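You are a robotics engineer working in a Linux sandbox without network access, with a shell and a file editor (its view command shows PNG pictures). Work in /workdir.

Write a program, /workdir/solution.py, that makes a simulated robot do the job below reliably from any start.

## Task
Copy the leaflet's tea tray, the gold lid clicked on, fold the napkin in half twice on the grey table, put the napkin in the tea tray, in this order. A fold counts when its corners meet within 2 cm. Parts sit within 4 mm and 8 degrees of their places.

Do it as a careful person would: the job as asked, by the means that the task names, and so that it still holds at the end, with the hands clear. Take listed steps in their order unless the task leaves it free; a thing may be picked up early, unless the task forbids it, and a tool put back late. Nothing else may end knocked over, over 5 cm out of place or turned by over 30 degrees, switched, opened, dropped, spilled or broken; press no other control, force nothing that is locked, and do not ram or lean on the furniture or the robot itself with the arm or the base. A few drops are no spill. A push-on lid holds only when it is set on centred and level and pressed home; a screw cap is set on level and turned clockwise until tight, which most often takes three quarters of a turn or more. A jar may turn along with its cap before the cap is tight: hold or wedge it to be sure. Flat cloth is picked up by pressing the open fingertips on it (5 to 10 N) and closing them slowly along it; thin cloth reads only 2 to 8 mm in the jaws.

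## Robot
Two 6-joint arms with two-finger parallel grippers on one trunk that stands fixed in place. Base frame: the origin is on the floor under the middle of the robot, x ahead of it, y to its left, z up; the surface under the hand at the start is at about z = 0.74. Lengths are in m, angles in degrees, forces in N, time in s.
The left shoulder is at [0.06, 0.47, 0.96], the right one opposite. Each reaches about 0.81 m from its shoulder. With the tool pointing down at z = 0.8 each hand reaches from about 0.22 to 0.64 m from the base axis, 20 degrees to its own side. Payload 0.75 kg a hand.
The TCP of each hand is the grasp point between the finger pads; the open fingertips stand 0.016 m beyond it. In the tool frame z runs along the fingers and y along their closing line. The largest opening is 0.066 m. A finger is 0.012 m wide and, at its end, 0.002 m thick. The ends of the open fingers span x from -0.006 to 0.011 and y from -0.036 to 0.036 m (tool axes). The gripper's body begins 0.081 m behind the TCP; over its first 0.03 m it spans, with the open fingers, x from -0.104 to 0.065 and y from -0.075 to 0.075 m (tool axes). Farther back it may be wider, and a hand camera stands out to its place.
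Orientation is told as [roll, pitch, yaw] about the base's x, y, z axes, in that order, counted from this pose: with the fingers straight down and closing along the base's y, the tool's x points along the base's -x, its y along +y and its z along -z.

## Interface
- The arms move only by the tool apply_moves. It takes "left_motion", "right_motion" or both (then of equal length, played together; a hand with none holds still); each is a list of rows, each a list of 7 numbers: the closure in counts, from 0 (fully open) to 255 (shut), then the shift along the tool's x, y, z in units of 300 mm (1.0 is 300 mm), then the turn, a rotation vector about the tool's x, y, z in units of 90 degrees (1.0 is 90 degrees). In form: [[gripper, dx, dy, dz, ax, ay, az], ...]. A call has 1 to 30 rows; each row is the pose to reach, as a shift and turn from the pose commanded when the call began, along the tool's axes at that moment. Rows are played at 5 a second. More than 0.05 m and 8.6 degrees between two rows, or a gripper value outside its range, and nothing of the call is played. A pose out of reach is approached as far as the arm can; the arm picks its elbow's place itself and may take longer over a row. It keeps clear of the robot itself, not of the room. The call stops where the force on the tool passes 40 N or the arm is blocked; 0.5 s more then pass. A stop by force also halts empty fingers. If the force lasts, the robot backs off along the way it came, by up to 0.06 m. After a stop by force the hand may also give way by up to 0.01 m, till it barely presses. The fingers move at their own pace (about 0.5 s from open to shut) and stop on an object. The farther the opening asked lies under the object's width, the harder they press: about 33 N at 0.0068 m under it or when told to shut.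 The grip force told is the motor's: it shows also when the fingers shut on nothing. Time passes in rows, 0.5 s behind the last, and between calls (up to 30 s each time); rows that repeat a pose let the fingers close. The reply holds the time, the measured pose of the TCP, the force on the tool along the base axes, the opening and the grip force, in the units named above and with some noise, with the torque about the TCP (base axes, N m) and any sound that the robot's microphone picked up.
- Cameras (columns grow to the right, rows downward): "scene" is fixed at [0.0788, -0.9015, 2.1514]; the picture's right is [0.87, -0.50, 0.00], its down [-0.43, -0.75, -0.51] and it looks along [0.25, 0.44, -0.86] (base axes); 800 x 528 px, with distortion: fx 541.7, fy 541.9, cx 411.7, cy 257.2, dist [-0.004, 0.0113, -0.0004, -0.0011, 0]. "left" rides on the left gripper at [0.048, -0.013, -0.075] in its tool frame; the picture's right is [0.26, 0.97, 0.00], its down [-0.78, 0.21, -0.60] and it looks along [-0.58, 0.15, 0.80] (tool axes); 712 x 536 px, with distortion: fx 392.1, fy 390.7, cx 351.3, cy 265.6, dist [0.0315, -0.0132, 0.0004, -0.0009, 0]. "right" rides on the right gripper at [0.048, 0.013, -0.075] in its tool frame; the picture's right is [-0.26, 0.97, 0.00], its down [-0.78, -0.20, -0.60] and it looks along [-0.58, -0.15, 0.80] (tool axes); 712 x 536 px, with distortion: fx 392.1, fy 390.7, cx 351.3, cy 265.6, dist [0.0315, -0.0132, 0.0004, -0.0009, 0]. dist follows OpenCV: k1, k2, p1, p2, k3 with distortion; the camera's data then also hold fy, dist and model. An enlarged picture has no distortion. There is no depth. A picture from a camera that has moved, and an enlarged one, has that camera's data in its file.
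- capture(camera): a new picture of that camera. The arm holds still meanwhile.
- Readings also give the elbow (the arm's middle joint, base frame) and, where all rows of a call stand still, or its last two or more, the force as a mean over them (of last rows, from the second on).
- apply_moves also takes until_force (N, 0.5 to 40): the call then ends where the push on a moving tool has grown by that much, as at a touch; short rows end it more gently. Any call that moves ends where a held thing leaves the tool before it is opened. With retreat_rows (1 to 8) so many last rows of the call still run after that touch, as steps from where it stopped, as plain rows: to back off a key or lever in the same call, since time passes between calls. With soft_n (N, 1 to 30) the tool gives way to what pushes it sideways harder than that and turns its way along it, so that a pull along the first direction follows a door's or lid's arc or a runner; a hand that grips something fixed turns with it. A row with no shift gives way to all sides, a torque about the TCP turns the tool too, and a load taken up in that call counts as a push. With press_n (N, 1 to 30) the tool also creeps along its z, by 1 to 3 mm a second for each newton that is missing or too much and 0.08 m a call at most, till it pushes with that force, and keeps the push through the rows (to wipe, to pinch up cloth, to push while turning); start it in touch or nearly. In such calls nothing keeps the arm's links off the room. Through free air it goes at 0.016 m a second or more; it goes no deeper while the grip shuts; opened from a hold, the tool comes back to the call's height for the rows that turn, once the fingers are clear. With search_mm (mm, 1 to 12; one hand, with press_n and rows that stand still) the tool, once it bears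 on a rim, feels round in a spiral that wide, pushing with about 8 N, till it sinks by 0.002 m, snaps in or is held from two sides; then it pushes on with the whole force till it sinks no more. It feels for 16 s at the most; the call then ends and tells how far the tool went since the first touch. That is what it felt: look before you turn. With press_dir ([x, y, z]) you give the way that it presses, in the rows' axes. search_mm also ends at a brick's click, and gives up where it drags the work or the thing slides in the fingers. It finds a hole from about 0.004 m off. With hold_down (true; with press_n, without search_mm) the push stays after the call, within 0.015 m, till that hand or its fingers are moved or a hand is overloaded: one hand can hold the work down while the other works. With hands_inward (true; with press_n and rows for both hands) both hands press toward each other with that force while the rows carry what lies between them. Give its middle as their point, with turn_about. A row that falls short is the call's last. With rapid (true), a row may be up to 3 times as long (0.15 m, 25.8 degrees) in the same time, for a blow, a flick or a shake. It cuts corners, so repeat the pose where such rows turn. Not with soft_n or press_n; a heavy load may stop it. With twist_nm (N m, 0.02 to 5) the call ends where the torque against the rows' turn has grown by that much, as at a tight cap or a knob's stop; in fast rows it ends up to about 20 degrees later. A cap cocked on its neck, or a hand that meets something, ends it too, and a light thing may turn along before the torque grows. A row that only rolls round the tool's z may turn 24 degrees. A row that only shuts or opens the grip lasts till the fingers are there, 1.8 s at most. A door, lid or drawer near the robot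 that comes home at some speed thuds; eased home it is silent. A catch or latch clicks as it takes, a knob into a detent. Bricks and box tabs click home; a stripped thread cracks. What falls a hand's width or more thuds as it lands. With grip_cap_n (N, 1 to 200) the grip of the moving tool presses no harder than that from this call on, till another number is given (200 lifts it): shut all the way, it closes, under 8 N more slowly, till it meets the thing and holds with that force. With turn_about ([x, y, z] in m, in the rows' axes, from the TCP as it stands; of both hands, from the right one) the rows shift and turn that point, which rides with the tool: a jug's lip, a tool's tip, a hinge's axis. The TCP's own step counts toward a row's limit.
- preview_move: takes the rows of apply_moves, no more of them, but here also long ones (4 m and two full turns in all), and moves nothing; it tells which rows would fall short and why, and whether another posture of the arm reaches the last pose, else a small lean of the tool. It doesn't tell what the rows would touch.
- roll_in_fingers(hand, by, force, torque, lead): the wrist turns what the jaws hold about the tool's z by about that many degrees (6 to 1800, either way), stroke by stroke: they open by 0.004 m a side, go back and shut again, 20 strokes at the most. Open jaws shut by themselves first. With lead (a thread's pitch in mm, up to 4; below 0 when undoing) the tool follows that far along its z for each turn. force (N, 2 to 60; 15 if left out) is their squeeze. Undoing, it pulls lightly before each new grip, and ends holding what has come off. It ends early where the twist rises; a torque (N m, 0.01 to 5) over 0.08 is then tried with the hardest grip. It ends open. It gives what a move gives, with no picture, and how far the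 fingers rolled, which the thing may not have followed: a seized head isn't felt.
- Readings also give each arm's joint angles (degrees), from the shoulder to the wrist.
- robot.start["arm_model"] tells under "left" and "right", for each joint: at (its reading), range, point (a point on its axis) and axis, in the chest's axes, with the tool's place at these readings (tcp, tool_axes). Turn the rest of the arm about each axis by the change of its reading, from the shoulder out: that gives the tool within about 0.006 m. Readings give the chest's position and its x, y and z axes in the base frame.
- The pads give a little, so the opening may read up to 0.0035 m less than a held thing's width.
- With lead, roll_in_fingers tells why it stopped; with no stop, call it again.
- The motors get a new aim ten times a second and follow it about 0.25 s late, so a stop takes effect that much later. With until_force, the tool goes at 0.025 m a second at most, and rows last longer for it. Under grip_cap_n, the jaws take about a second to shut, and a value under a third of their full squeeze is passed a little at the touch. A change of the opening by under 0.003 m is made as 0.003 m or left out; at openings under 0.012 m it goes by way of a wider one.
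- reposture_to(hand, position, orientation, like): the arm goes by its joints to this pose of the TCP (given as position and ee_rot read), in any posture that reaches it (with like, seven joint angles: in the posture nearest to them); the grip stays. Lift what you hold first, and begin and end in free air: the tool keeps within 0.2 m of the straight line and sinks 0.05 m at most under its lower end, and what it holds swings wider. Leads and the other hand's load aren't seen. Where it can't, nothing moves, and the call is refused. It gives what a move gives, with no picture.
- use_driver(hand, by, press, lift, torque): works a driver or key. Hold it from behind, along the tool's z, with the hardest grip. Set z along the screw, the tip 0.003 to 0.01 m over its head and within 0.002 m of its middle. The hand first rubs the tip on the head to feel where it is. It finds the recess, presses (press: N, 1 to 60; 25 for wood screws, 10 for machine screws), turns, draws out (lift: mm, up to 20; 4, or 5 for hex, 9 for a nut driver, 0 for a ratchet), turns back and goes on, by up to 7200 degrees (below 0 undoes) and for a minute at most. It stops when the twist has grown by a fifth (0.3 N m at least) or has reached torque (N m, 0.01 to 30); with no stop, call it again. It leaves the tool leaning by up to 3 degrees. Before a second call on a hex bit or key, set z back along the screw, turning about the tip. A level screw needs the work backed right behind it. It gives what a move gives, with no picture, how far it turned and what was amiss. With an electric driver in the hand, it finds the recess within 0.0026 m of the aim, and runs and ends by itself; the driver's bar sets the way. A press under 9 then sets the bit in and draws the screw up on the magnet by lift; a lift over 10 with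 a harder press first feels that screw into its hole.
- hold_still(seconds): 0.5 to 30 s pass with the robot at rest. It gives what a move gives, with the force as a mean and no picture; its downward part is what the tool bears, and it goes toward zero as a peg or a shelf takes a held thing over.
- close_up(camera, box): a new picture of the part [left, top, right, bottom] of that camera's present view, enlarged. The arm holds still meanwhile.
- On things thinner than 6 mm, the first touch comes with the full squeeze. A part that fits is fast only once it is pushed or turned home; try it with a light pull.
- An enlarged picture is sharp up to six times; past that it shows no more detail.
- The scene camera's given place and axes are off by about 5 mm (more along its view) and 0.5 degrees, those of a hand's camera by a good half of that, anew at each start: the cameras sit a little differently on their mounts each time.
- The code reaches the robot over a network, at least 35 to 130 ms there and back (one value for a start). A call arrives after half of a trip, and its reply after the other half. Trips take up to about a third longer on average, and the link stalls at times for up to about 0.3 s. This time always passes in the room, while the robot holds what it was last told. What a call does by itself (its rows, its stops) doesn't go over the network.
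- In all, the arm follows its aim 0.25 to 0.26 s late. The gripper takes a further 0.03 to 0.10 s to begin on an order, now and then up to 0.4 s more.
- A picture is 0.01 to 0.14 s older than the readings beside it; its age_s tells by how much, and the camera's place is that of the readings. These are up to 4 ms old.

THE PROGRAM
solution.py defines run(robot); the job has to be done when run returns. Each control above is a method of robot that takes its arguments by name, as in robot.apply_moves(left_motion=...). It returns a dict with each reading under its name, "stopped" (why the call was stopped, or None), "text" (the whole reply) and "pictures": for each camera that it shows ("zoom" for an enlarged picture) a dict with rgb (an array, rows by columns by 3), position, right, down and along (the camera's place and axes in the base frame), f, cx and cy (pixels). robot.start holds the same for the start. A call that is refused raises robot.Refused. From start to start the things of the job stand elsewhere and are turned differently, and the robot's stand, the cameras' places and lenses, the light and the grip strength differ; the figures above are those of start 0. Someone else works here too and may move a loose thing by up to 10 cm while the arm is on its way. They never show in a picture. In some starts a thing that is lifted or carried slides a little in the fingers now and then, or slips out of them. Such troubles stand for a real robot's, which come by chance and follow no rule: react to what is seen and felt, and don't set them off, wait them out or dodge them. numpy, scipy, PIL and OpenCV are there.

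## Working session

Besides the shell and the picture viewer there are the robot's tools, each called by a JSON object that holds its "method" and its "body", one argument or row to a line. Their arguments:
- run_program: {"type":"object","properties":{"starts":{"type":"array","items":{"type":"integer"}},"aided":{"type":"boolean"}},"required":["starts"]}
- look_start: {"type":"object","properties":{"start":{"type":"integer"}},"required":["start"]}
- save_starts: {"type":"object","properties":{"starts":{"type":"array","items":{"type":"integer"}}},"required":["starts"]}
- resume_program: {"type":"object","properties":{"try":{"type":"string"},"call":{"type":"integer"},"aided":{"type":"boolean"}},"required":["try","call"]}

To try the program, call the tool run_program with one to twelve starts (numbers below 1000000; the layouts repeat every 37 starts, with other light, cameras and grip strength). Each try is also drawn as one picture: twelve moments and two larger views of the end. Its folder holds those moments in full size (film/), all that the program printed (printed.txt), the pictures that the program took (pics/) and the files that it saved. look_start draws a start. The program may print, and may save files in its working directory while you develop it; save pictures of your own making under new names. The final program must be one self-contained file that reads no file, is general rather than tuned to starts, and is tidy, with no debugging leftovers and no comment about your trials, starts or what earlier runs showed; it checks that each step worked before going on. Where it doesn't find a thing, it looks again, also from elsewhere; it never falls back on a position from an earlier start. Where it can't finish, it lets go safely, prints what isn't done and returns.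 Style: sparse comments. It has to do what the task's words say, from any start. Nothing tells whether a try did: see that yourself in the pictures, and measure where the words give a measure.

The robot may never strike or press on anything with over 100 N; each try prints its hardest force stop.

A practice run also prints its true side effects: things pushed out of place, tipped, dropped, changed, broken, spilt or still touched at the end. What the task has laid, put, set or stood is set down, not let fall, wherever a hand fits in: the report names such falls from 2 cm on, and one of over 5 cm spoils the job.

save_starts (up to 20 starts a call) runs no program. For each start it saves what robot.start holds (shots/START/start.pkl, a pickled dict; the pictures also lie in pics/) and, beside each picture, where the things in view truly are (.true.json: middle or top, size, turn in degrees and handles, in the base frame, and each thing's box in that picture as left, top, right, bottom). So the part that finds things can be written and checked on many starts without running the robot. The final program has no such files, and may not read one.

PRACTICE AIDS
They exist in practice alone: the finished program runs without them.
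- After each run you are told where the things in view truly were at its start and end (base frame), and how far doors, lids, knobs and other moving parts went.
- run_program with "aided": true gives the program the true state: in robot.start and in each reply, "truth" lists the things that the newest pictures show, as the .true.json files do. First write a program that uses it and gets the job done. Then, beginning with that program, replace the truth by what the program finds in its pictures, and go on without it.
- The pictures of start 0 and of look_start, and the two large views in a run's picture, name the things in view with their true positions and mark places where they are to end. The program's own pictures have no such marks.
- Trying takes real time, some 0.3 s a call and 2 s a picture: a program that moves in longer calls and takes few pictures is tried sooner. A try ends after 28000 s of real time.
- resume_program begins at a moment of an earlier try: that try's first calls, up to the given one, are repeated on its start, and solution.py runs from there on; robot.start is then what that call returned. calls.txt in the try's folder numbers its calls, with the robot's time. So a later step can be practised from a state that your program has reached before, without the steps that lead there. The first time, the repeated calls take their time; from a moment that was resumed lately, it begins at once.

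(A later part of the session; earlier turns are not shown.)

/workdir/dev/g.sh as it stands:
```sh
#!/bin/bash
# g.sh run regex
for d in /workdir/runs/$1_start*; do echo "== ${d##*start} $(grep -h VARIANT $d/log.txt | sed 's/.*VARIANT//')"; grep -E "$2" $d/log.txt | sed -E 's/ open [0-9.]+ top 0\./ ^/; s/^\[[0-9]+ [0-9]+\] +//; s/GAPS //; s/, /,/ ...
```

View /workdir/dev/n046.jpg

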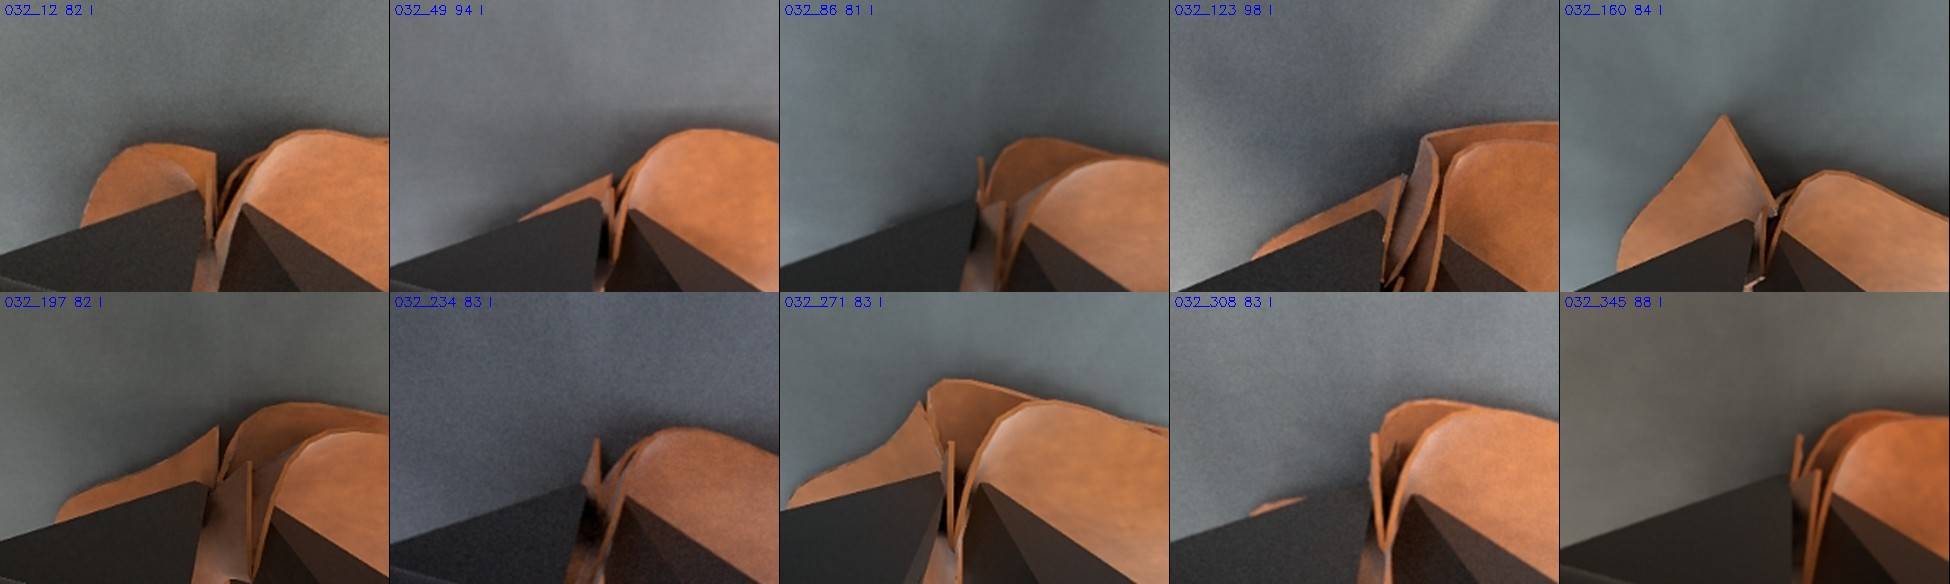

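```bash
cd /workdir && for s in 12 49 86 123 160 197 234 271 308 345; do grep -A1 "SPUN 2" runs/032_start$s/log.txt | tail -1 | cut -c1-120; done; dev/g.sh 030 "VARIANT|seen|PINCH 2|rel|2 free|2 spread|FOLD 2|SPUN 2|END" 100 | grep -v VARIANT | head -120; sed -n '/def fold2/,/^def main/p' dev/t_y.py | head -70
```

```text
[115 231] corners [[390.0, -44.0], [492.0, 16.0], [454.0, 168.0], [294.0, 76.0]] unseen 180
[127 249] corners [[248.0, 22.0], [404.0, -48.0], [478.0, 100.0], [362.0, 184.0]] unseen 15
[114 234] corners [[270.0, 12.0], [414.0, -60.0], [490.0, 110.0], [358.0, 174.0]] unseen 22
[131 262] corners [[314.0, 52.0], [438.0, -20.0], [528.0, 134.0], [402.0, 210.0]] unseen 0
[117 244] corners [[332.0, -10.0], [466.0, -10.0], [480.0, 154.0], [316.0, 172.0]] unseen 0
[115 230] corners [[268.0, 58.0], [400.0, -44.0], [500.0, 94.0], [376.0, 178.0]] unseen 20
[116 231] corners [[274.0, 20.0], [418.0, -42.0], [492.0, 72.0], [362.0, 160.0]] unseen 15
[116 240] corners [[272.0, 14.0], [438.0, -38.0], [482.0, 92.0], [348.0, 162.0]] unseen 0
[116 236] corners [[328.0, -58.0], [470.0, -82.0], [488.0, 118.0], [324.0, 114.0]] unseen 0
[121 254] corners [[334.0, 2.0], [470.0, 10.0], [448.0, 198.0], [306.0, 180.0]] unseen 0
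== 12  e 0.0035 F 7 sweep 0.03 FS 6
corners [[278,-94],[614,-40],[588,124],[248,60]] unseen 0
pressed right A at 4.8 seen 3 drift 0.1 z 2.4 roll 0.3
pressed left A at 4.7 seen 4.2 drift 0.2 z 2.7 roll 0.3
rel [[-5,21,10],[-1,14,4]] [0.0032,0.0026]
2 free [[-11,-3,0],[-57,-14,-5],[-17,8,14],[-63,-3,9]] ^777
FOLD 2 [[-11,-3,-1],[-24,11,4],[-15,23,7],[-28,37,12]] ^762
SPUN 2 [[-12,-1,-1],[-22,12,5],[-10,26,7],[-20,39,13]] ^761
corners [[318,20],[456,6],[486,168],[312,196]] unseen 65
END [[-18,19,0],[-21,2,7],[-13,18,9],[-16,1,16]] ^774
== 123  e 0.0035 F 10 sweep 0.03 FS 6
corners [[264,-92],[616,-86],[608,80],[258,80]] unseen 0
pressed right A at 5.7 seen 3 drift 0 z 2.5 roll 0.5
pressed left A at 4.6 seen 4.2 drift 0.2 z 2.2 roll 0.5
rel [[-6,17,5],[-11,13,-22]] [0.0097,0.0029]
2 free [[-6,-8,0],[-65,-9,1],[-10,5,15],[-69,4,16]] ^784
FOLD 2 [[4,-11,-1],[-6,-6,13],[-14,7,9],[-24,12,23]] ^764
SPUN 2 [[-2,-12,-1],[-13,-4,11],[-15,12,9],[-26,20,21]] ^762
corners [[428,-14],[562,78],[486,228],[356,138]] unseen 39
END [[-4,-3,-15],[-5,1,0],[-4,12,6],[-5,16,21]] ^779
== 160  e 0.002 F 7 sweep 0.03 FS 3
corners [[272,-96],[614,-54],[592,110],[246,60]] unseen 0
pressed right A at 6.8 seen 3 drift 1.2 z 2.2 roll 0.1
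pressed left A at 3.8 seen 1.8 drift 0.6 z 2.6 roll 0.4
rel [[-6,21,10],[-2,18,-3]] [0.0094,0.0025]
2 free [[-9,-5,-1],[-35,-6,-9],[-26,-3,20],[-52,-4,12]] ^763
FOLD 2 [[-3,-10,-1],[-6,-7,0],[-4,-1,6],[-7,2,7]] ^761
SPUN 2 [[-11,-2,-1],[-8,2,0],[-3,3,6],[0,7,7]] ^761
corners [[364,82],[532,40],[570,192],[404,246]] unseen 114
END [[-10,-1,-1],[-8,2,1],[-3,4,6],[-1,7,8]] ^761
== 197  e 0.002 F 7 sweep 0 FS 6
corners [[274,-92],[608,-32],[588,128],[248,70]] unseen 0
pressed right A at 4.7 seen 3 drift 0.3 z 2.8 roll 0
pressed left A at 3.2 seen 2.2 drift -0 z 2.4 roll 0.3
rel [[-11,18,-4],[-100,-98,-76]] [0.004,0.0118]
2 free [[-8,-7,-1],[-108,-128,-9],[-69,-13,8],[-169,-134,0]] ^774
FOLD 2 [[-2,-11,-1],[-42,-204,7],[-15,-1,9],[-55,-194,17]] ^777
SPUN 2 [[-9,-4,0],[-195,-110,5],[-10,11,10],[-196,-95,15]] ^78
corners [[336,66],[486,38],[514,218],[350,238]] unseen 0
END [[-2,-7,0],[-148,-113,-11],[78,-94,17],[-68,-200,6]] ^78
== 234  e 0.002 F 7 sweep 0.03 FS 6
corners [[268,-94],[614,-64],[598,102],[250,64]] unseen 0
pressed right A at 5.6 seen 5 drift 0.2 z 2.7 roll 0.2
pressed left A at 3.4 seen 3.8 drift 0.2 z 2.5 roll 0.3
pressed left A at 1.4 seen 2.2 drift 0 z 2.5 roll 0.4
rel [[-3,21,10],[1,18,-2]] [0.0026,0.0024]
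2 free [[-10,-8,0],[-3,-3,-5],[-39,-4,30],[-32,1,25]] ^771
FOLD 2 [[7,-14,-1],[-11,-6,3],[2,10,5],[-16,18,9]] ^759
SPUN 2 [[-4,-14,-1],[-13,2,2],[9,6,6],[0,22,9]] ^76
corners [[400,2],[548,78],[504,220],[344,170]] unseen 23
END [[-14,-2,-2],[-4,4,-5],[5,5,15],[15,11,12]] ^776
== 271  e 0.002 F 7 sweep 0.03 FS 3
corners [[272,-92],[620,-52],[596,114],[252,64]] unseen 0
pressed right A at 5.6 seen 3 drift 0.4 z 2.4 roll 0.2
pressed left A at 4.2 seen 1 drift 0.3 z 2.3 roll 0.5
rel [[-3,23,13],[-0,21,-2]] [0.0025,0.0022]
2 free [[-8,-6,0],[-31,-7,-1],[-13,10,15],[-36,9,14]] ^776
FOLD 2 [[-9,-11,-1],[0,-10,1],[-8,18,4],[1,19,6]] ^765
SPUN 2 [[3,-14,-1],[8,-9,2],[-19,4,4],[-14,9,7]] ^759
corners [[374,-4],[532,-58],[582,86],[410,152]] unseen 38
END [[3,-6,-1],[-2,-20,-6],[-19,-3,5],[-24,-17,0]] ^792
== 308  e 0.0035 F 10 sweep 0 FS 6
corners [[272,-94],[616,-56],[596,108],[250,66]] unseen 0
pressed right A at 6 seen 3.4 drift -0 z 2.6 roll 0.3
pressed left A at 6.7 seen 5.8 drift 0 z 2.5 roll 0.4
pressed left A at 1.9 seen -0.4 drift 0.5 z 2.2 roll 0.2
pressed left A at 6.8 seen 5.8 drift -0 z 2.2 roll 0.3
rel [[-4,23,10],[-12,20,-16]] [0.0029,0.0022]
2 free [[-8,-6,0],[-45,-8,-19],[-35,-3,24],[-72,-5,5]] ^765
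FOLD 2 [[-11,-8,0],[-58,0,-3],[-53,86,11],[-100,94,8]] ^77
SPUN 2 [[-13,-5,0],[-60,13,-9],[-27,98,11],[-74,116,2]] ^768
corners [[370,-10],[470,-30],[496,164],[360,182]] unseen 73
END [[-13,-7,0],[-47,-8,-5],[-62,113,5],[-96,112,0]] ^78
== 345  e 0.002 F 10 sweep 0.03 FS 3
corners [[276,-92],[610,-42],[588,122],[244,66]] unseen 0
pressed right A at 4.5 seen 3 drift 0.1 z 2.3 roll 0
pressed left A at 2.9 seen 3 drift 0.1 z 2.5 roll 0.4
rel [[-14,18,-3],[-23,1,-60]] [0.0099,0.0116]
2 free [[-9,-5,-1],[-60,-21,-2],[-61,-15,5],[-112,-31,4]] ^768
FOLD 2 [[-6,-11,-1],[-94,-94,-2],[-1,0,7],[-89,-83,6]] ^776
SPUN 2 [[-12,1,-1],[-126,40,-2],[-1,1,7],[-115,40,6]] ^776
corners [[350,88],[488,32],[562,184],[400,260]] unseen 122
END [[-11,0,-1],[-126,38,-3],[-1,1,7],[-116,39,5]] ^775
== 49  e 0.002 F 10 sweep 0.03 FS 6
corners [[276,-96],[620,-46],[594,118],[246,60]] unseen 0
pressed right A at 5.7 seen -1.4 drift -0.2 z 1.8 roll 0.1
pressed left A at 2.8 seen 2.2 drift -0 z 2.2 roll -0
pressed right A at 10.2 seen -0.2 drift 0.2 z 2 roll 0.2
pressed right A at 13.6 seen -0.2 drift 0.1 z 1.7 roll 0
rel [[-4,22,6],[1,20,-3]] [0.0024,0.0029]
2 free [[-11,-5,0],[-19,-6,-10],[-46,-9,23],[-54,-10,13]] ^764
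FOLD 2 [[-8,-10,-1],[-14,-4,-3],[-4,-8,6],[-10,-2,4]] ^759
== 86  e 0.0035 F 10 sweep 0.03 FS 3
corners [[270,-96],[616,-60],[600,102],[252,60]] unseen 0
pressed right A at 4.4 seen 3 drift 0.2 z 2.2 roll 0.1
pressed left A at 5.4 seen 4.2 drift 0.1 z 2.4 roll 0.3
rel [[-5,23,5],[-15,17,-18]] [0.0027,0.002]
2 free [[-13,-5,-1],[-22,-14,-1],[-38,-8,16],[-47,-17,16]] ^813
FOLD 2 [[-4,-13,0],[-26,-15,12],[24,12,10],[2,10,22]] ^781
SPUN 2 [[-14,-4,-1],[-31,13,11],[22,-14,10],[5,3,22]] ^783
corners [[386,46],[526,44],[554,216],[394,218]] unseen 66
END [[-11,-10,3],[-67,-20,0],[95,-58,0],[39,-68,-3]] ^78
```

```bash
cd /workdir; ls; wc -l src/*.py dev/t_z.py dev/t_y.py dev/t_a2.py dev/util.py dev/rec.py; cat dev/mk.sh
```

```text
dev
pics
runs
shots
solution.py
src
start0
   111 src/a_kin.py
   380 src/b_see.py
   244 src/c_arm.py
   409 src/d_job.py
   355 src/e_cloth.py
    19 dev/t_z.py
   220 dev/t_y.py
   108 dev/t_a2.py
   147 dev/util.py
    35 dev/rec.py
  2028 total
#!/bin/bash
cd /workdir; cat src/[a-e]_*.py dev/rec.py dev/util.py dev/$1.py > solution.py; python -c "import ast;ast.parse(open('solution.py').read())"
```

```bash
cd /workdir; cat src/e_cloth.py
```

```text
CLOTH_Z, CELL, INSET = TABLE_Z + 0.002, 0.002, 0.022
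CLOTH_AREA = (0.12, -0.68), (0.82, 0.42)
X, Y = np.eye(2)


def turned(vector, degrees):
    return about_z(np.radians(degrees))[:2, :2] @ vector


def heading_of(vector):
    return np.degrees(np.arctan2(vector[1], vector[0]))


def orange(view, colours):
    """Above 0 on the napkin."""
    tones = np.log((colours + 5) / (view.arm.grey + 5))
    return np.minimum(tones[..., 0] - tones[..., 2] - 0.5, tones[..., 0] - tones[..., 1] - 0.1)


def edge_beyond(view, point, out, z, span=0.008):
    """How far beyond the point the cloth ends, or None if that does not show."""
    steps = np.arange(-0.02, 0.02, 0.0004)
    points = point + np.linspace(-span, span, 9)[:, None, None] * turned(out, 90) + steps[:, None] * out
    pixels = view.project(np.dstack([points, np.full(points.shape[:2], z)]))
    cloth, shown = orange(view, view.sample(pixels)) > 0, view.shows(pixels)
    ends = cloth[:, :-1] & ~cloth[:, 1:] & shown[:, :-1] & shown[:, 1:]
    found = [steps[np.flatnonzero(line)[-1]] + 0.0002 for line in ends if line.any()]
    return np.median(found) if len(found) > 2 else None


class Outline:
    """The napkin's outline on the table, gathered from pictures."""

    def __init__(self, tray):
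        self.tray, self.votes = tray, 0
        self.rim, self.unseen = np.zeros((0, 2)), np.zeros((0, 2))

    def add(self, view, z=CLOTH_Z):
        points, colours, shown = view.from_above(z, *CLOTH_AREA, CELL)
        cloth, rays = orange(view, colours) > 0, unit(view.eye - points)
        for lift in (0, TRAY_HEIGHT):
            cloth &= np.any(abs((points + rays * lift / rays[..., 2:] - self.tray.place) @ self.tray.axes[:, :2]) > TRAY_HALF + 0.004, 2)
        shown &= rays[..., 2] > 0.5
        self.votes = self.votes + np.where(cloth, 1, -1) * shown * (rays[..., 2] / norm(view.eye - points)) ** 3
        blobs = cv2.morphologyEx((self.votes > 0).astype(np.uint8), cv2.MORPH_OPEN, np.ones((3, 3)))
        contours = cv2.findContours(blobs, cv2.RETR_EXTERNAL, cv2.CHAIN_APPROX_NONE)[0]
        contours = [c for c in contours if points[c[:, 0, 1], c[:, 0, 0], 0].min() < 0.62]
        if contours:
            columns, rows = max(contours, key=cv2.contourArea)[:, 0].T
            self.rim = points[rows, columns, :2]
            self.unseen = self.rim[cv2.dilate((self.votes == 0).astype(np.uint8), np.ones((5, 5)))[rows, columns] > 0]

    def corners(self):
        """Near right, far right, far left and near left."""
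        angle = np.radians((cv2.minAreaRect(self.rim.astype(np.float32))[2] + 45) % 90 - 45)
        diagonals = box_corners((-1, -1), (1, 1)) @ about_z(angle)[:2, :2].T
        return self.rim[np.argmax(self.rim @ diagonals.T, 0)]

    def corner_near(self, corner, middle):
        near = self.rim[norm(self.rim - corner) < 0.04]
        found = near[np.argmax(near @ (corner - middle))] if len(near) else None
        return None if found is None or np.any(norm(self.unseen - found) < 0.008) else found


class Napkin:
    """Folds the napkin and lays it in the tray."""

    def __init__(self, bench):
        self.bench, self.arms, self.left, self.right = bench, bench.arms, bench.left, bench.right
        self.floor = {arm: CLOTH_Z for arm in self.arms}

    def look_at(self, arm, points, heading, outline):
        """Adds a picture that shows the points, from as near and as steep as can be."""
        points, best = np.c_[points, [CLOTH_Z] * len(points)], None
        middle = points.mean(0)
        for distance in (0.16, 0.2, 0.25, 0.3, 0.36, 0.42):
            for swivel in range(-120, 121, 15):
                pose = self.bench.view_pose(arm, middle, distance, swivel)
                if pose and self.bench.free(pose):
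                    rays = compose(pose, arm.camera)[0] - points
                    cost = 200 * max(0.025 - arm.margins(pose, points).min(), 0) + 5 * (norm(rays) ** 2 / rays[:, 2]).max()
                    cost += abs(arm.bearing(middle) + swivel - heading) / 150
                    if best is None or cost < best[0]:
                        best = cost, pose
        if best:
            arm.open_to(FULL_OPENING)
            self.bench.travel(arm, best[1])
            arm.resync()
            outline.add(arm.look())
        return outline

    def survey(self, points, outline=None):
        """Looks at the given points, then wherever the outline is still unseen."""
        outline, points = outline or Outline(self.bench.tray), list(points)
        for _ in range(9):
            if not points:
                if len(outline.rim) and len(outline.unseen) < 6:
                    return outline
                near = (norm(outline.unseen[:, None] - outline.unseen) < 0.08).sum(1)
                points = [outline.unseen[np.argmax(near)]] if len(near) else [np.random.uniform((0.3, -0.2), (0.6, 0.2))]
            point = at(points.pop(0), CLOTH_Z)
            arm, other = self.arms[::1 if point[1] > 0 else -1]
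            self.bench.park(other)
            arm.open_to(FULL_OPENING)
            poses = (self.bench.view_pose(arm, point, distance, swivel) for distance in (0.36, 0.25) for swivel in (0, 30, -30))
            self.bench.travel(arm, next((pose for pose in poses if pose), self.bench.rest_pose(arm)))
            outline.add(arm.look())
        raise Trouble("the napkin's outline was not found")

    def above(self, poses, height):
        return {arm: (at(point, self.floor[arm] + height), axes) for arm, (point, axes) in poses.items()}

    def approach(self, poses, opening, height=0.035):
        for arm, (tips, axes) in self.above(poses, height).items():
            arm.open_to(opening)
            self.bench.travel(arm, (tips - axes @ PINCH, axes))
            arm.resync()

    def touch_down(self, poses, forces):
        glide([self.above(poses, 0.009)], 0.01)
        for arm, (tips, axes) in self.above(poses, 0.006).items():
            arm.settle(tips - axes @ PINCH, axes, 0.001, 2)
        glide([self.above(poses, 0.001)], 0.003)
        press({arm: forces[arm] for arm in poses})

    def lift(self, arms, height, shift=(0, 0)):
        glide([self.above({arm: (arm.tips()[:2] + shift, arm.pose()[1]) for arm in arms}, height)], 0.007)
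        for arm in arms:
            arm.resync()

    @staticmethod
    def work_jaws(forces, opening, still=(0, 0), pace=0.0052):
        """Slowly moves the pressed fingertips to an opening. The finger that lies toward `still` stays where it is."""
        for _ in range(5):
            start = max(arm.read("opening") for arm in forces)
            end = max(opening, 0.014)
            widths = np.r_[np.linspace(start, end, 2 + int(abs(start - end) / pace)) if abs(start - end) > 0.004 else [], opening]
            shifts = (start - np.r_[widths[1:], opening]) / 2 + 0.002 * np.sign(start - opening)
            poses = {arm: forward(arm.side, arm.aim) for arm in forces}
            plans = {arm: [inverse(arm.side, place + shift * at(still, 0), axes) for shift in shifts] for arm, (place, axes) in poses.items()}
            if not send(plans, widths)["stopped"]:
                break
            for arm in forces:
                arm.open_to(min(other.read("opening") for other in forces))
            press(forces)
        for arm in forces:
            arm.open_to(opening)

    def side_axes(self, arm, point, along, lean):
        """Axes for closing along a direction with the hand leaning in from its own side, by as much more as the reach needs."""
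        for more in range(0, 24, 2):
            axes = hand_axes(heading_of(along) - 90 * arm.outward, lean + more)
            if arm.reaches(at(point, CLOTH_Z) - axes @ PINCH, axes, 0.007):
                break
        return axes

    def side_corners(self, arm, corners, along):
        """The two corners on the hand's side, as that hand sees them from close by."""
        expected, heading = corners[2:] if arm is self.left else corners[:2], heading_of(along) - 90 * arm.outward
        outline, found = self.look_at(arm, expected, heading, Outline(self.bench.tray)), []
        for corner in expected:
            seen = outline.corner_near(corner, corners.mean(0))
            if seen is None:
                seen = self.look_at(arm, [corner], heading, Outline(self.bench.tray)).corner_near(corner, corners.mean(0))
            if seen is None or norm(seen - corner) > 0.025:
                raise Trouble("the napkin is not where it was")
            found.append(seen)
        LOG('  corners', arm.side, ((found - expected) * 1000).round().tolist())
        return np.array(found)

    def pinch_midline(self, corners):
        along, poses = unit(corners[1] + corners[2] - corners[0] - corners[3]), {}
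        for arm in self.arms:
            self.bench.park(arm)
        for arm in self.arms:
            point = self.side_corners(arm, corners, along).mean(0) - 0.015 * arm.outward * turned(along, 90)
            poses[arm] = point, self.side_axes(arm, point, along, 14)
        self.approach(poses, 0.053, 0.03)
        forces = dict.fromkeys(self.arms, 7)
        self.touch_down(poses, forces)
        self.work_jaws(forces, 0)
        for arm, (_, axes) in poses.items():
            self.floor[arm] = arm.tips()[2] - 0.001 - 0.005 * abs(axes[2, 0])
        LOG('PINCH 1', [(arm.read('opening'), round(self.floor[arm], 4)) for arm in self.arms])
        return poses

    def fold_once(self, poses, crease, y):
        """Lifts the napkin by its midline till both halves hang, and lays them down away from the robot."""
        half = norm(self.left.tips() - self.right.tips()) / 2
        self.lift(self.arms, 0.02)
        glide([{arm: arm.tilted(at(arm.tips(), TABLE_Z + 0.187), poses[arm][1], X) for arm in self.arms}], 0.012)

        def pose(ahead, height, tilt=0.0):
            return {arm: arm.tilted(np.array([crease - 0.215 + ahead, y + arm.outward * half, self.floor[arm] + height]),
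                                    about_y(np.radians(tilt)) @ hand_axes(-90 * arm.outward, 14), -X) for arm in self.arms}

        way = np.array([(0, 0.165), (0.085, 0.151), (0.125, 0.122), (0.17, 0.072), (0.215, 0.014)])
        glide([pose(0, 0.185), pose(*way[0])], 0.012)
        run = np.r_[0, np.cumsum(norm(np.diff(way, axis=0)))]
        marks = np.r_[np.linspace(0, run[-1] - 0.012, 1 + int(np.ceil((run[-1] - 0.012) / 0.04)))[1:], run[-1] - 0.003, run[-1]]
        stops = [pose(np.interp(s, run, way[:, 0]), np.interp(s, run, way[:, 1]), 8 * max(2 * s / run[-1] - 1, 0)) for s in marks]
        send({arm: arm.aims_for([arm.drawn_in(tips - axes @ PINCH, axes) for tips, axes in (stop[arm] for stop in stops)]) for arm in self.arms}, rapid=True)
        send({arm: [arm.aim] for arm in self.arms}, [0.018])
        glide([pose(0.239, 0.018, 8), pose(0.243, 0.04)], 0.008)
        for arm in self.arms:
            arm.open_to(FULL_OPENING)
            arm.resync()

    def spin(self, middle, across, goal, angle, radius, thickness):
        """Turns the cloth on the table with a fingertip of each hand, the left one toward `across` from its middle."""
        def pose(share, height):
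            poses = {}
            for arm in self.arms:
                point = middle + share * (goal - middle) + arm.outward * (radius + 0.004 * min(4 * share, 1)) * turned(across, share * angle)
                heading = 0.35 * (heading_of(across) + share * angle - 90) - 70 * arm.outward
                poses[arm] = arm.tilted(at(point, self.floor[arm] + thickness + height), hand_axes(heading, 24), turned(X, arm.bearing(point)))
            return poses

        self.approach(pose(0, 0), 0)
        glide([pose(0, 0.008)], 0.012)
        glide([pose(0, -0.005)], 0.004)
        glide([pose(share, -0.005) for share in np.arange(1, 17) / 16], 0.016)
        self.withdraw()

    def withdraw(self):
        self.lift(self.arms, 0.04)
        for arm in self.arms:
            arm.open_to(FULL_OPENING)
        glide([{arm: (arm.tips() + [0, 0.05 * arm.outward, 0.05], arm.pose()[1]) for arm in self.arms}], 0.025)
        for arm in self.arms:
            self.bench.park(arm)

    def see_strip(self, middle):
        outline = self.look_at(self.right, middle + box_corners((0, -0.09), (0.18, 0.09)), 60, Outline(self.bench.tray))
        self.look_at(self.right, middle + box_corners((-0.18, -0.09), (-0.02, 0)), 90, outline)
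        self.bench.park(self.right)
        self.look_at(self.left, middle + box_corners((-0.18, 0), (-0.02, 0.09)), -90, outline)
        return self.survey([], outline)

    def pinch_end(self, corners, along):
        """Pinches both layers at the strip's near corners: one fingertip rubs the very edge toward the other."""
        across, opening = turned(along, 90), V['op']
        edges = {self.left: corners[3] - INSET * across, self.right: corners[0] + 0.016 * across}
        insets, forces = {self.left: V['e'], self.right: 0.003}, {self.left: V['F'], self.right: 9}
        for attempt in range(3):
            poses = {arm: (edge + (insets[arm] + opening / 2) * along, self.side_axes(arm, edge, along, 26)) for arm, edge in edges.items()}
            self.approach(poses, opening, 0.022)
            for arm, (point, axes) in poses.items():
                view = arm.look()
                shift = -(edge_beyond(view, edges[arm], -along, self.floor[arm]) or 0.0) * along
                if arm is self.left:
                    shift += (edge_beyond(view, point + INSET * across, across, self.floor[arm]) or 0.0) * across
                LOG('  edge', arm.side, (shift * 1000).round(1))
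                edges[arm], poses[arm] = edges[arm] + shift, (point + shift, axes)
            for again in (True, True, False):
                self.touch_down(poses, forces)
                for arm, (point, axes) in list(poses.items()):
                    inset = edge_beyond(arm.look(), arm.tips()[:2] - along * arm.read("opening") / 2, -along, self.floor[arm], 0.016)
                    LOG('  pressed', arm.side, 'seen', inset and round(inset * 1000, 1), 'roll %.1f' % np.degrees(arm.pose()[1][2, 1] * np.sign(arm.pose()[1][:2, 1] @ along)))
                    poses[arm] = point + 0.6 * (insets[arm] - (inset or 0)) * along, axes
                    if not again or inset is None or abs(inset - insets[arm]) < (0.0018 if arm is self.left else 0.0025):
                        del poses[arm]
                if not poses:
                    break
                self.lift(list(poses), 0.012)
            GAPS('2 pressed')  #D
            self.work_jaws(forces, 0, along, 0.004)
            view = self.left.look()
            behind = self.left.tips()[:2] - np.linspace(0.018, 0.03, 5)[:, None, None] * along + np.linspace(-0.006, 0.004, 5)[:, None] * across
            pixels = view.project(np.dstack([behind, np.full((5, 5), self.floor[self.left])]))
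            left_behind = np.mean((orange(view, view.sample(pixels)) > 0) & view.shows(pixels))
            LOG('PINCH 2', [arm.read('opening') for arm in self.arms], 'behind', left_behind, view.shows(pixels).mean()); REL(self.left)
            if left_behind < 0.25 and all(arm.read("opening") > 0.0008 for arm in self.arms):
                return
            self.work_jaws(forces, opening, along, 0.004)
            self.lift(self.arms, 0.022)
        raise Trouble("the napkin's end could not be pinched")

    def far_corner(self, arm, along):
        outline = Outline(self.bench.tray)
        outline.add(arm.look())
        ahead = outline.rim[(outline.rim - arm.tips()[:2]) @ along > 0.03]
        if not len(ahead):
            raise Trouble("the napkin's far end does not show")
        return ahead[np.argmax(ahead @ turned(along, 45 * arm.outward))]

    def fold_again(self, corners):
        """Raises the strip's near end, which draws the far end nearer, and carries it over to the far end."""
        along = unit(corners[1] + corners[2] - corners[0] - corners[3])
        self.pinch_end(corners, along)
        self.lift(self.arms, 0.016, 0.004 * along)
        starts = {arm: arm.tips()[:2] for arm in self.arms}
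        width = norm(starts[self.left] - starts[self.right])

        def pose(points, ahead, height, tilt=0.0):
            axes = {arm: turn(at(turned(along, 90), 0) * np.radians(tilt)) @ hand_axes(heading_of(along) - 90 * arm.outward, 26) for arm in self.arms}
            return {arm: arm.tilted(at(points[arm] + ahead * along, self.floor[arm] + height), axes[arm], along) for arm in self.arms}

        glide([pose(starts, 0, 0.06), pose(starts, -0.01, 0.155)], 0.01)
        glide([pose(starts, 0.09, 0.125)], 0.012)
        far = {arm: self.far_corner(arm, along) for arm in self.arms}
        GAPS('2 mid'); REL(self.left); LOG('  far', [(far[a] * 1000).round().tolist() for a in self.arms], FAR())  #D
        across = unit(far[self.left] - far[self.right] + 2 * width * turned(along, 90))
        along = turned(across, -90)
        goal = far[self.left] - INSET * across - 0.038 * along
        goals = {self.left: goal, self.right: goal - width * across}
        glide([pose(goals, -0.04, 0.07, V['tilt'] / 2), pose(goals, -0.008, 0.03, V['tilt']), pose(goals, 0, 0.015, V['tilt'])], 0.012)
        self.left.look(); GAPS('2 laid'); LOG('  tips', [((a.tips()[:2] - goals[a]) * 1000).round().tolist() for a in self.arms], [a.read('wrist_force') for a in self.arms]); REL(self.left)  #D
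        send({arm: [arm.aim] for arm in self.arms}, [V['rel']])
        self.left.look()  #D
        glide([pose(goals, V['sweep'], 0.015, V['tilt']), pose(goals, V['sweep'], 0.05, V['tilt'] / 2)], 0.006)
        self.left.look(); GAPS('2 free')  #D
        for arm in self.arms:
            arm.open_to(0)
            arm.resync()
        starts = {self.left: goals[self.left] - 0.004 * across, self.right: goals[self.right] + 0.008 * across}
        glide([pose(starts, -0.026, 0.05), pose(starts, -0.026, 0.005)], 0.01)
        forces = dict.fromkeys(self.arms, 3)
        press(forces)
        self.work_jaws(forces, FULL_OPENING, -along)
        self.lift(self.arms, 0.04)
        self.left.look(); GAPS('2 spread')  #D
        self.withdraw()
        return far[self.left] - 0.086 * along - 0.082 * across, along

    def put_in_tray(self, outline):
        """Draws the folded napkin by its last crease over the rim into the basin."""
        arm, tray, corners, depth = self.right, self.bench.tray, outline.corners(), 0.04
        along = unit(corners[1] - corners[0])
        inward, crease = turned(along, 90), corners[:2].mean(0)
        band = (outline.rim[abs((outline.rim - crease) @ along) < 0.02] - crease) @ inward
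        point = crease + (np.median(band[band < 0.08]) + depth / 2 - 0.008) * inward
        poses = {arm: (point, turn(at(along, 0) * np.radians(2)) @ hand_axes(heading_of(along), 20))}
        self.approach(poses, depth + 0.016)
        self.touch_down({arm: poses[arm]}, {arm: 5})
        arm.look(); GAPS('3 pressed')  #D
        self.work_jaws({arm: 5}, 0, inward)
        LOG('PINCH 3', arm.read('opening')); arm.look(); GAPS('3 pinched')  #D
        self.lift([arm], 0.02)
        self.lift([arm], 0.038, -0.01 * inward)
        basin = tray.place + tray.axes @ at(BASIN.mean(0), 0)

        def pose(y, height, roll):
            return {arm: (basin + tray.axes @ [0, y, height], turn(np.radians([roll, 0, 0])) @ hand_axes(0, 8))}

        end = depth - 0.105
        glide([pose(min(TRAY_HALF[1] + 0.03, arm.tips()[1] - basin[1] - 0.05), 0.04, 15), pose(TRAY_HALF[1] - 0.06, 0.045, 15)], 0.01)
        arm.look(); GAPS('3 rim')  #D
        glide([pose(end + 0.04, 0.038, 15), pose(end, 0.02, 30)], 0.01)
        arm.look(); GAPS('3 laid')  #D
        arm.set_opening(0.018)
        glide([pose(end - depth, 0.035, 30), pose(end - depth - 0.01, 0.08, 20)], 0.008)
        arm.open_to(FULL_OPENING)
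```

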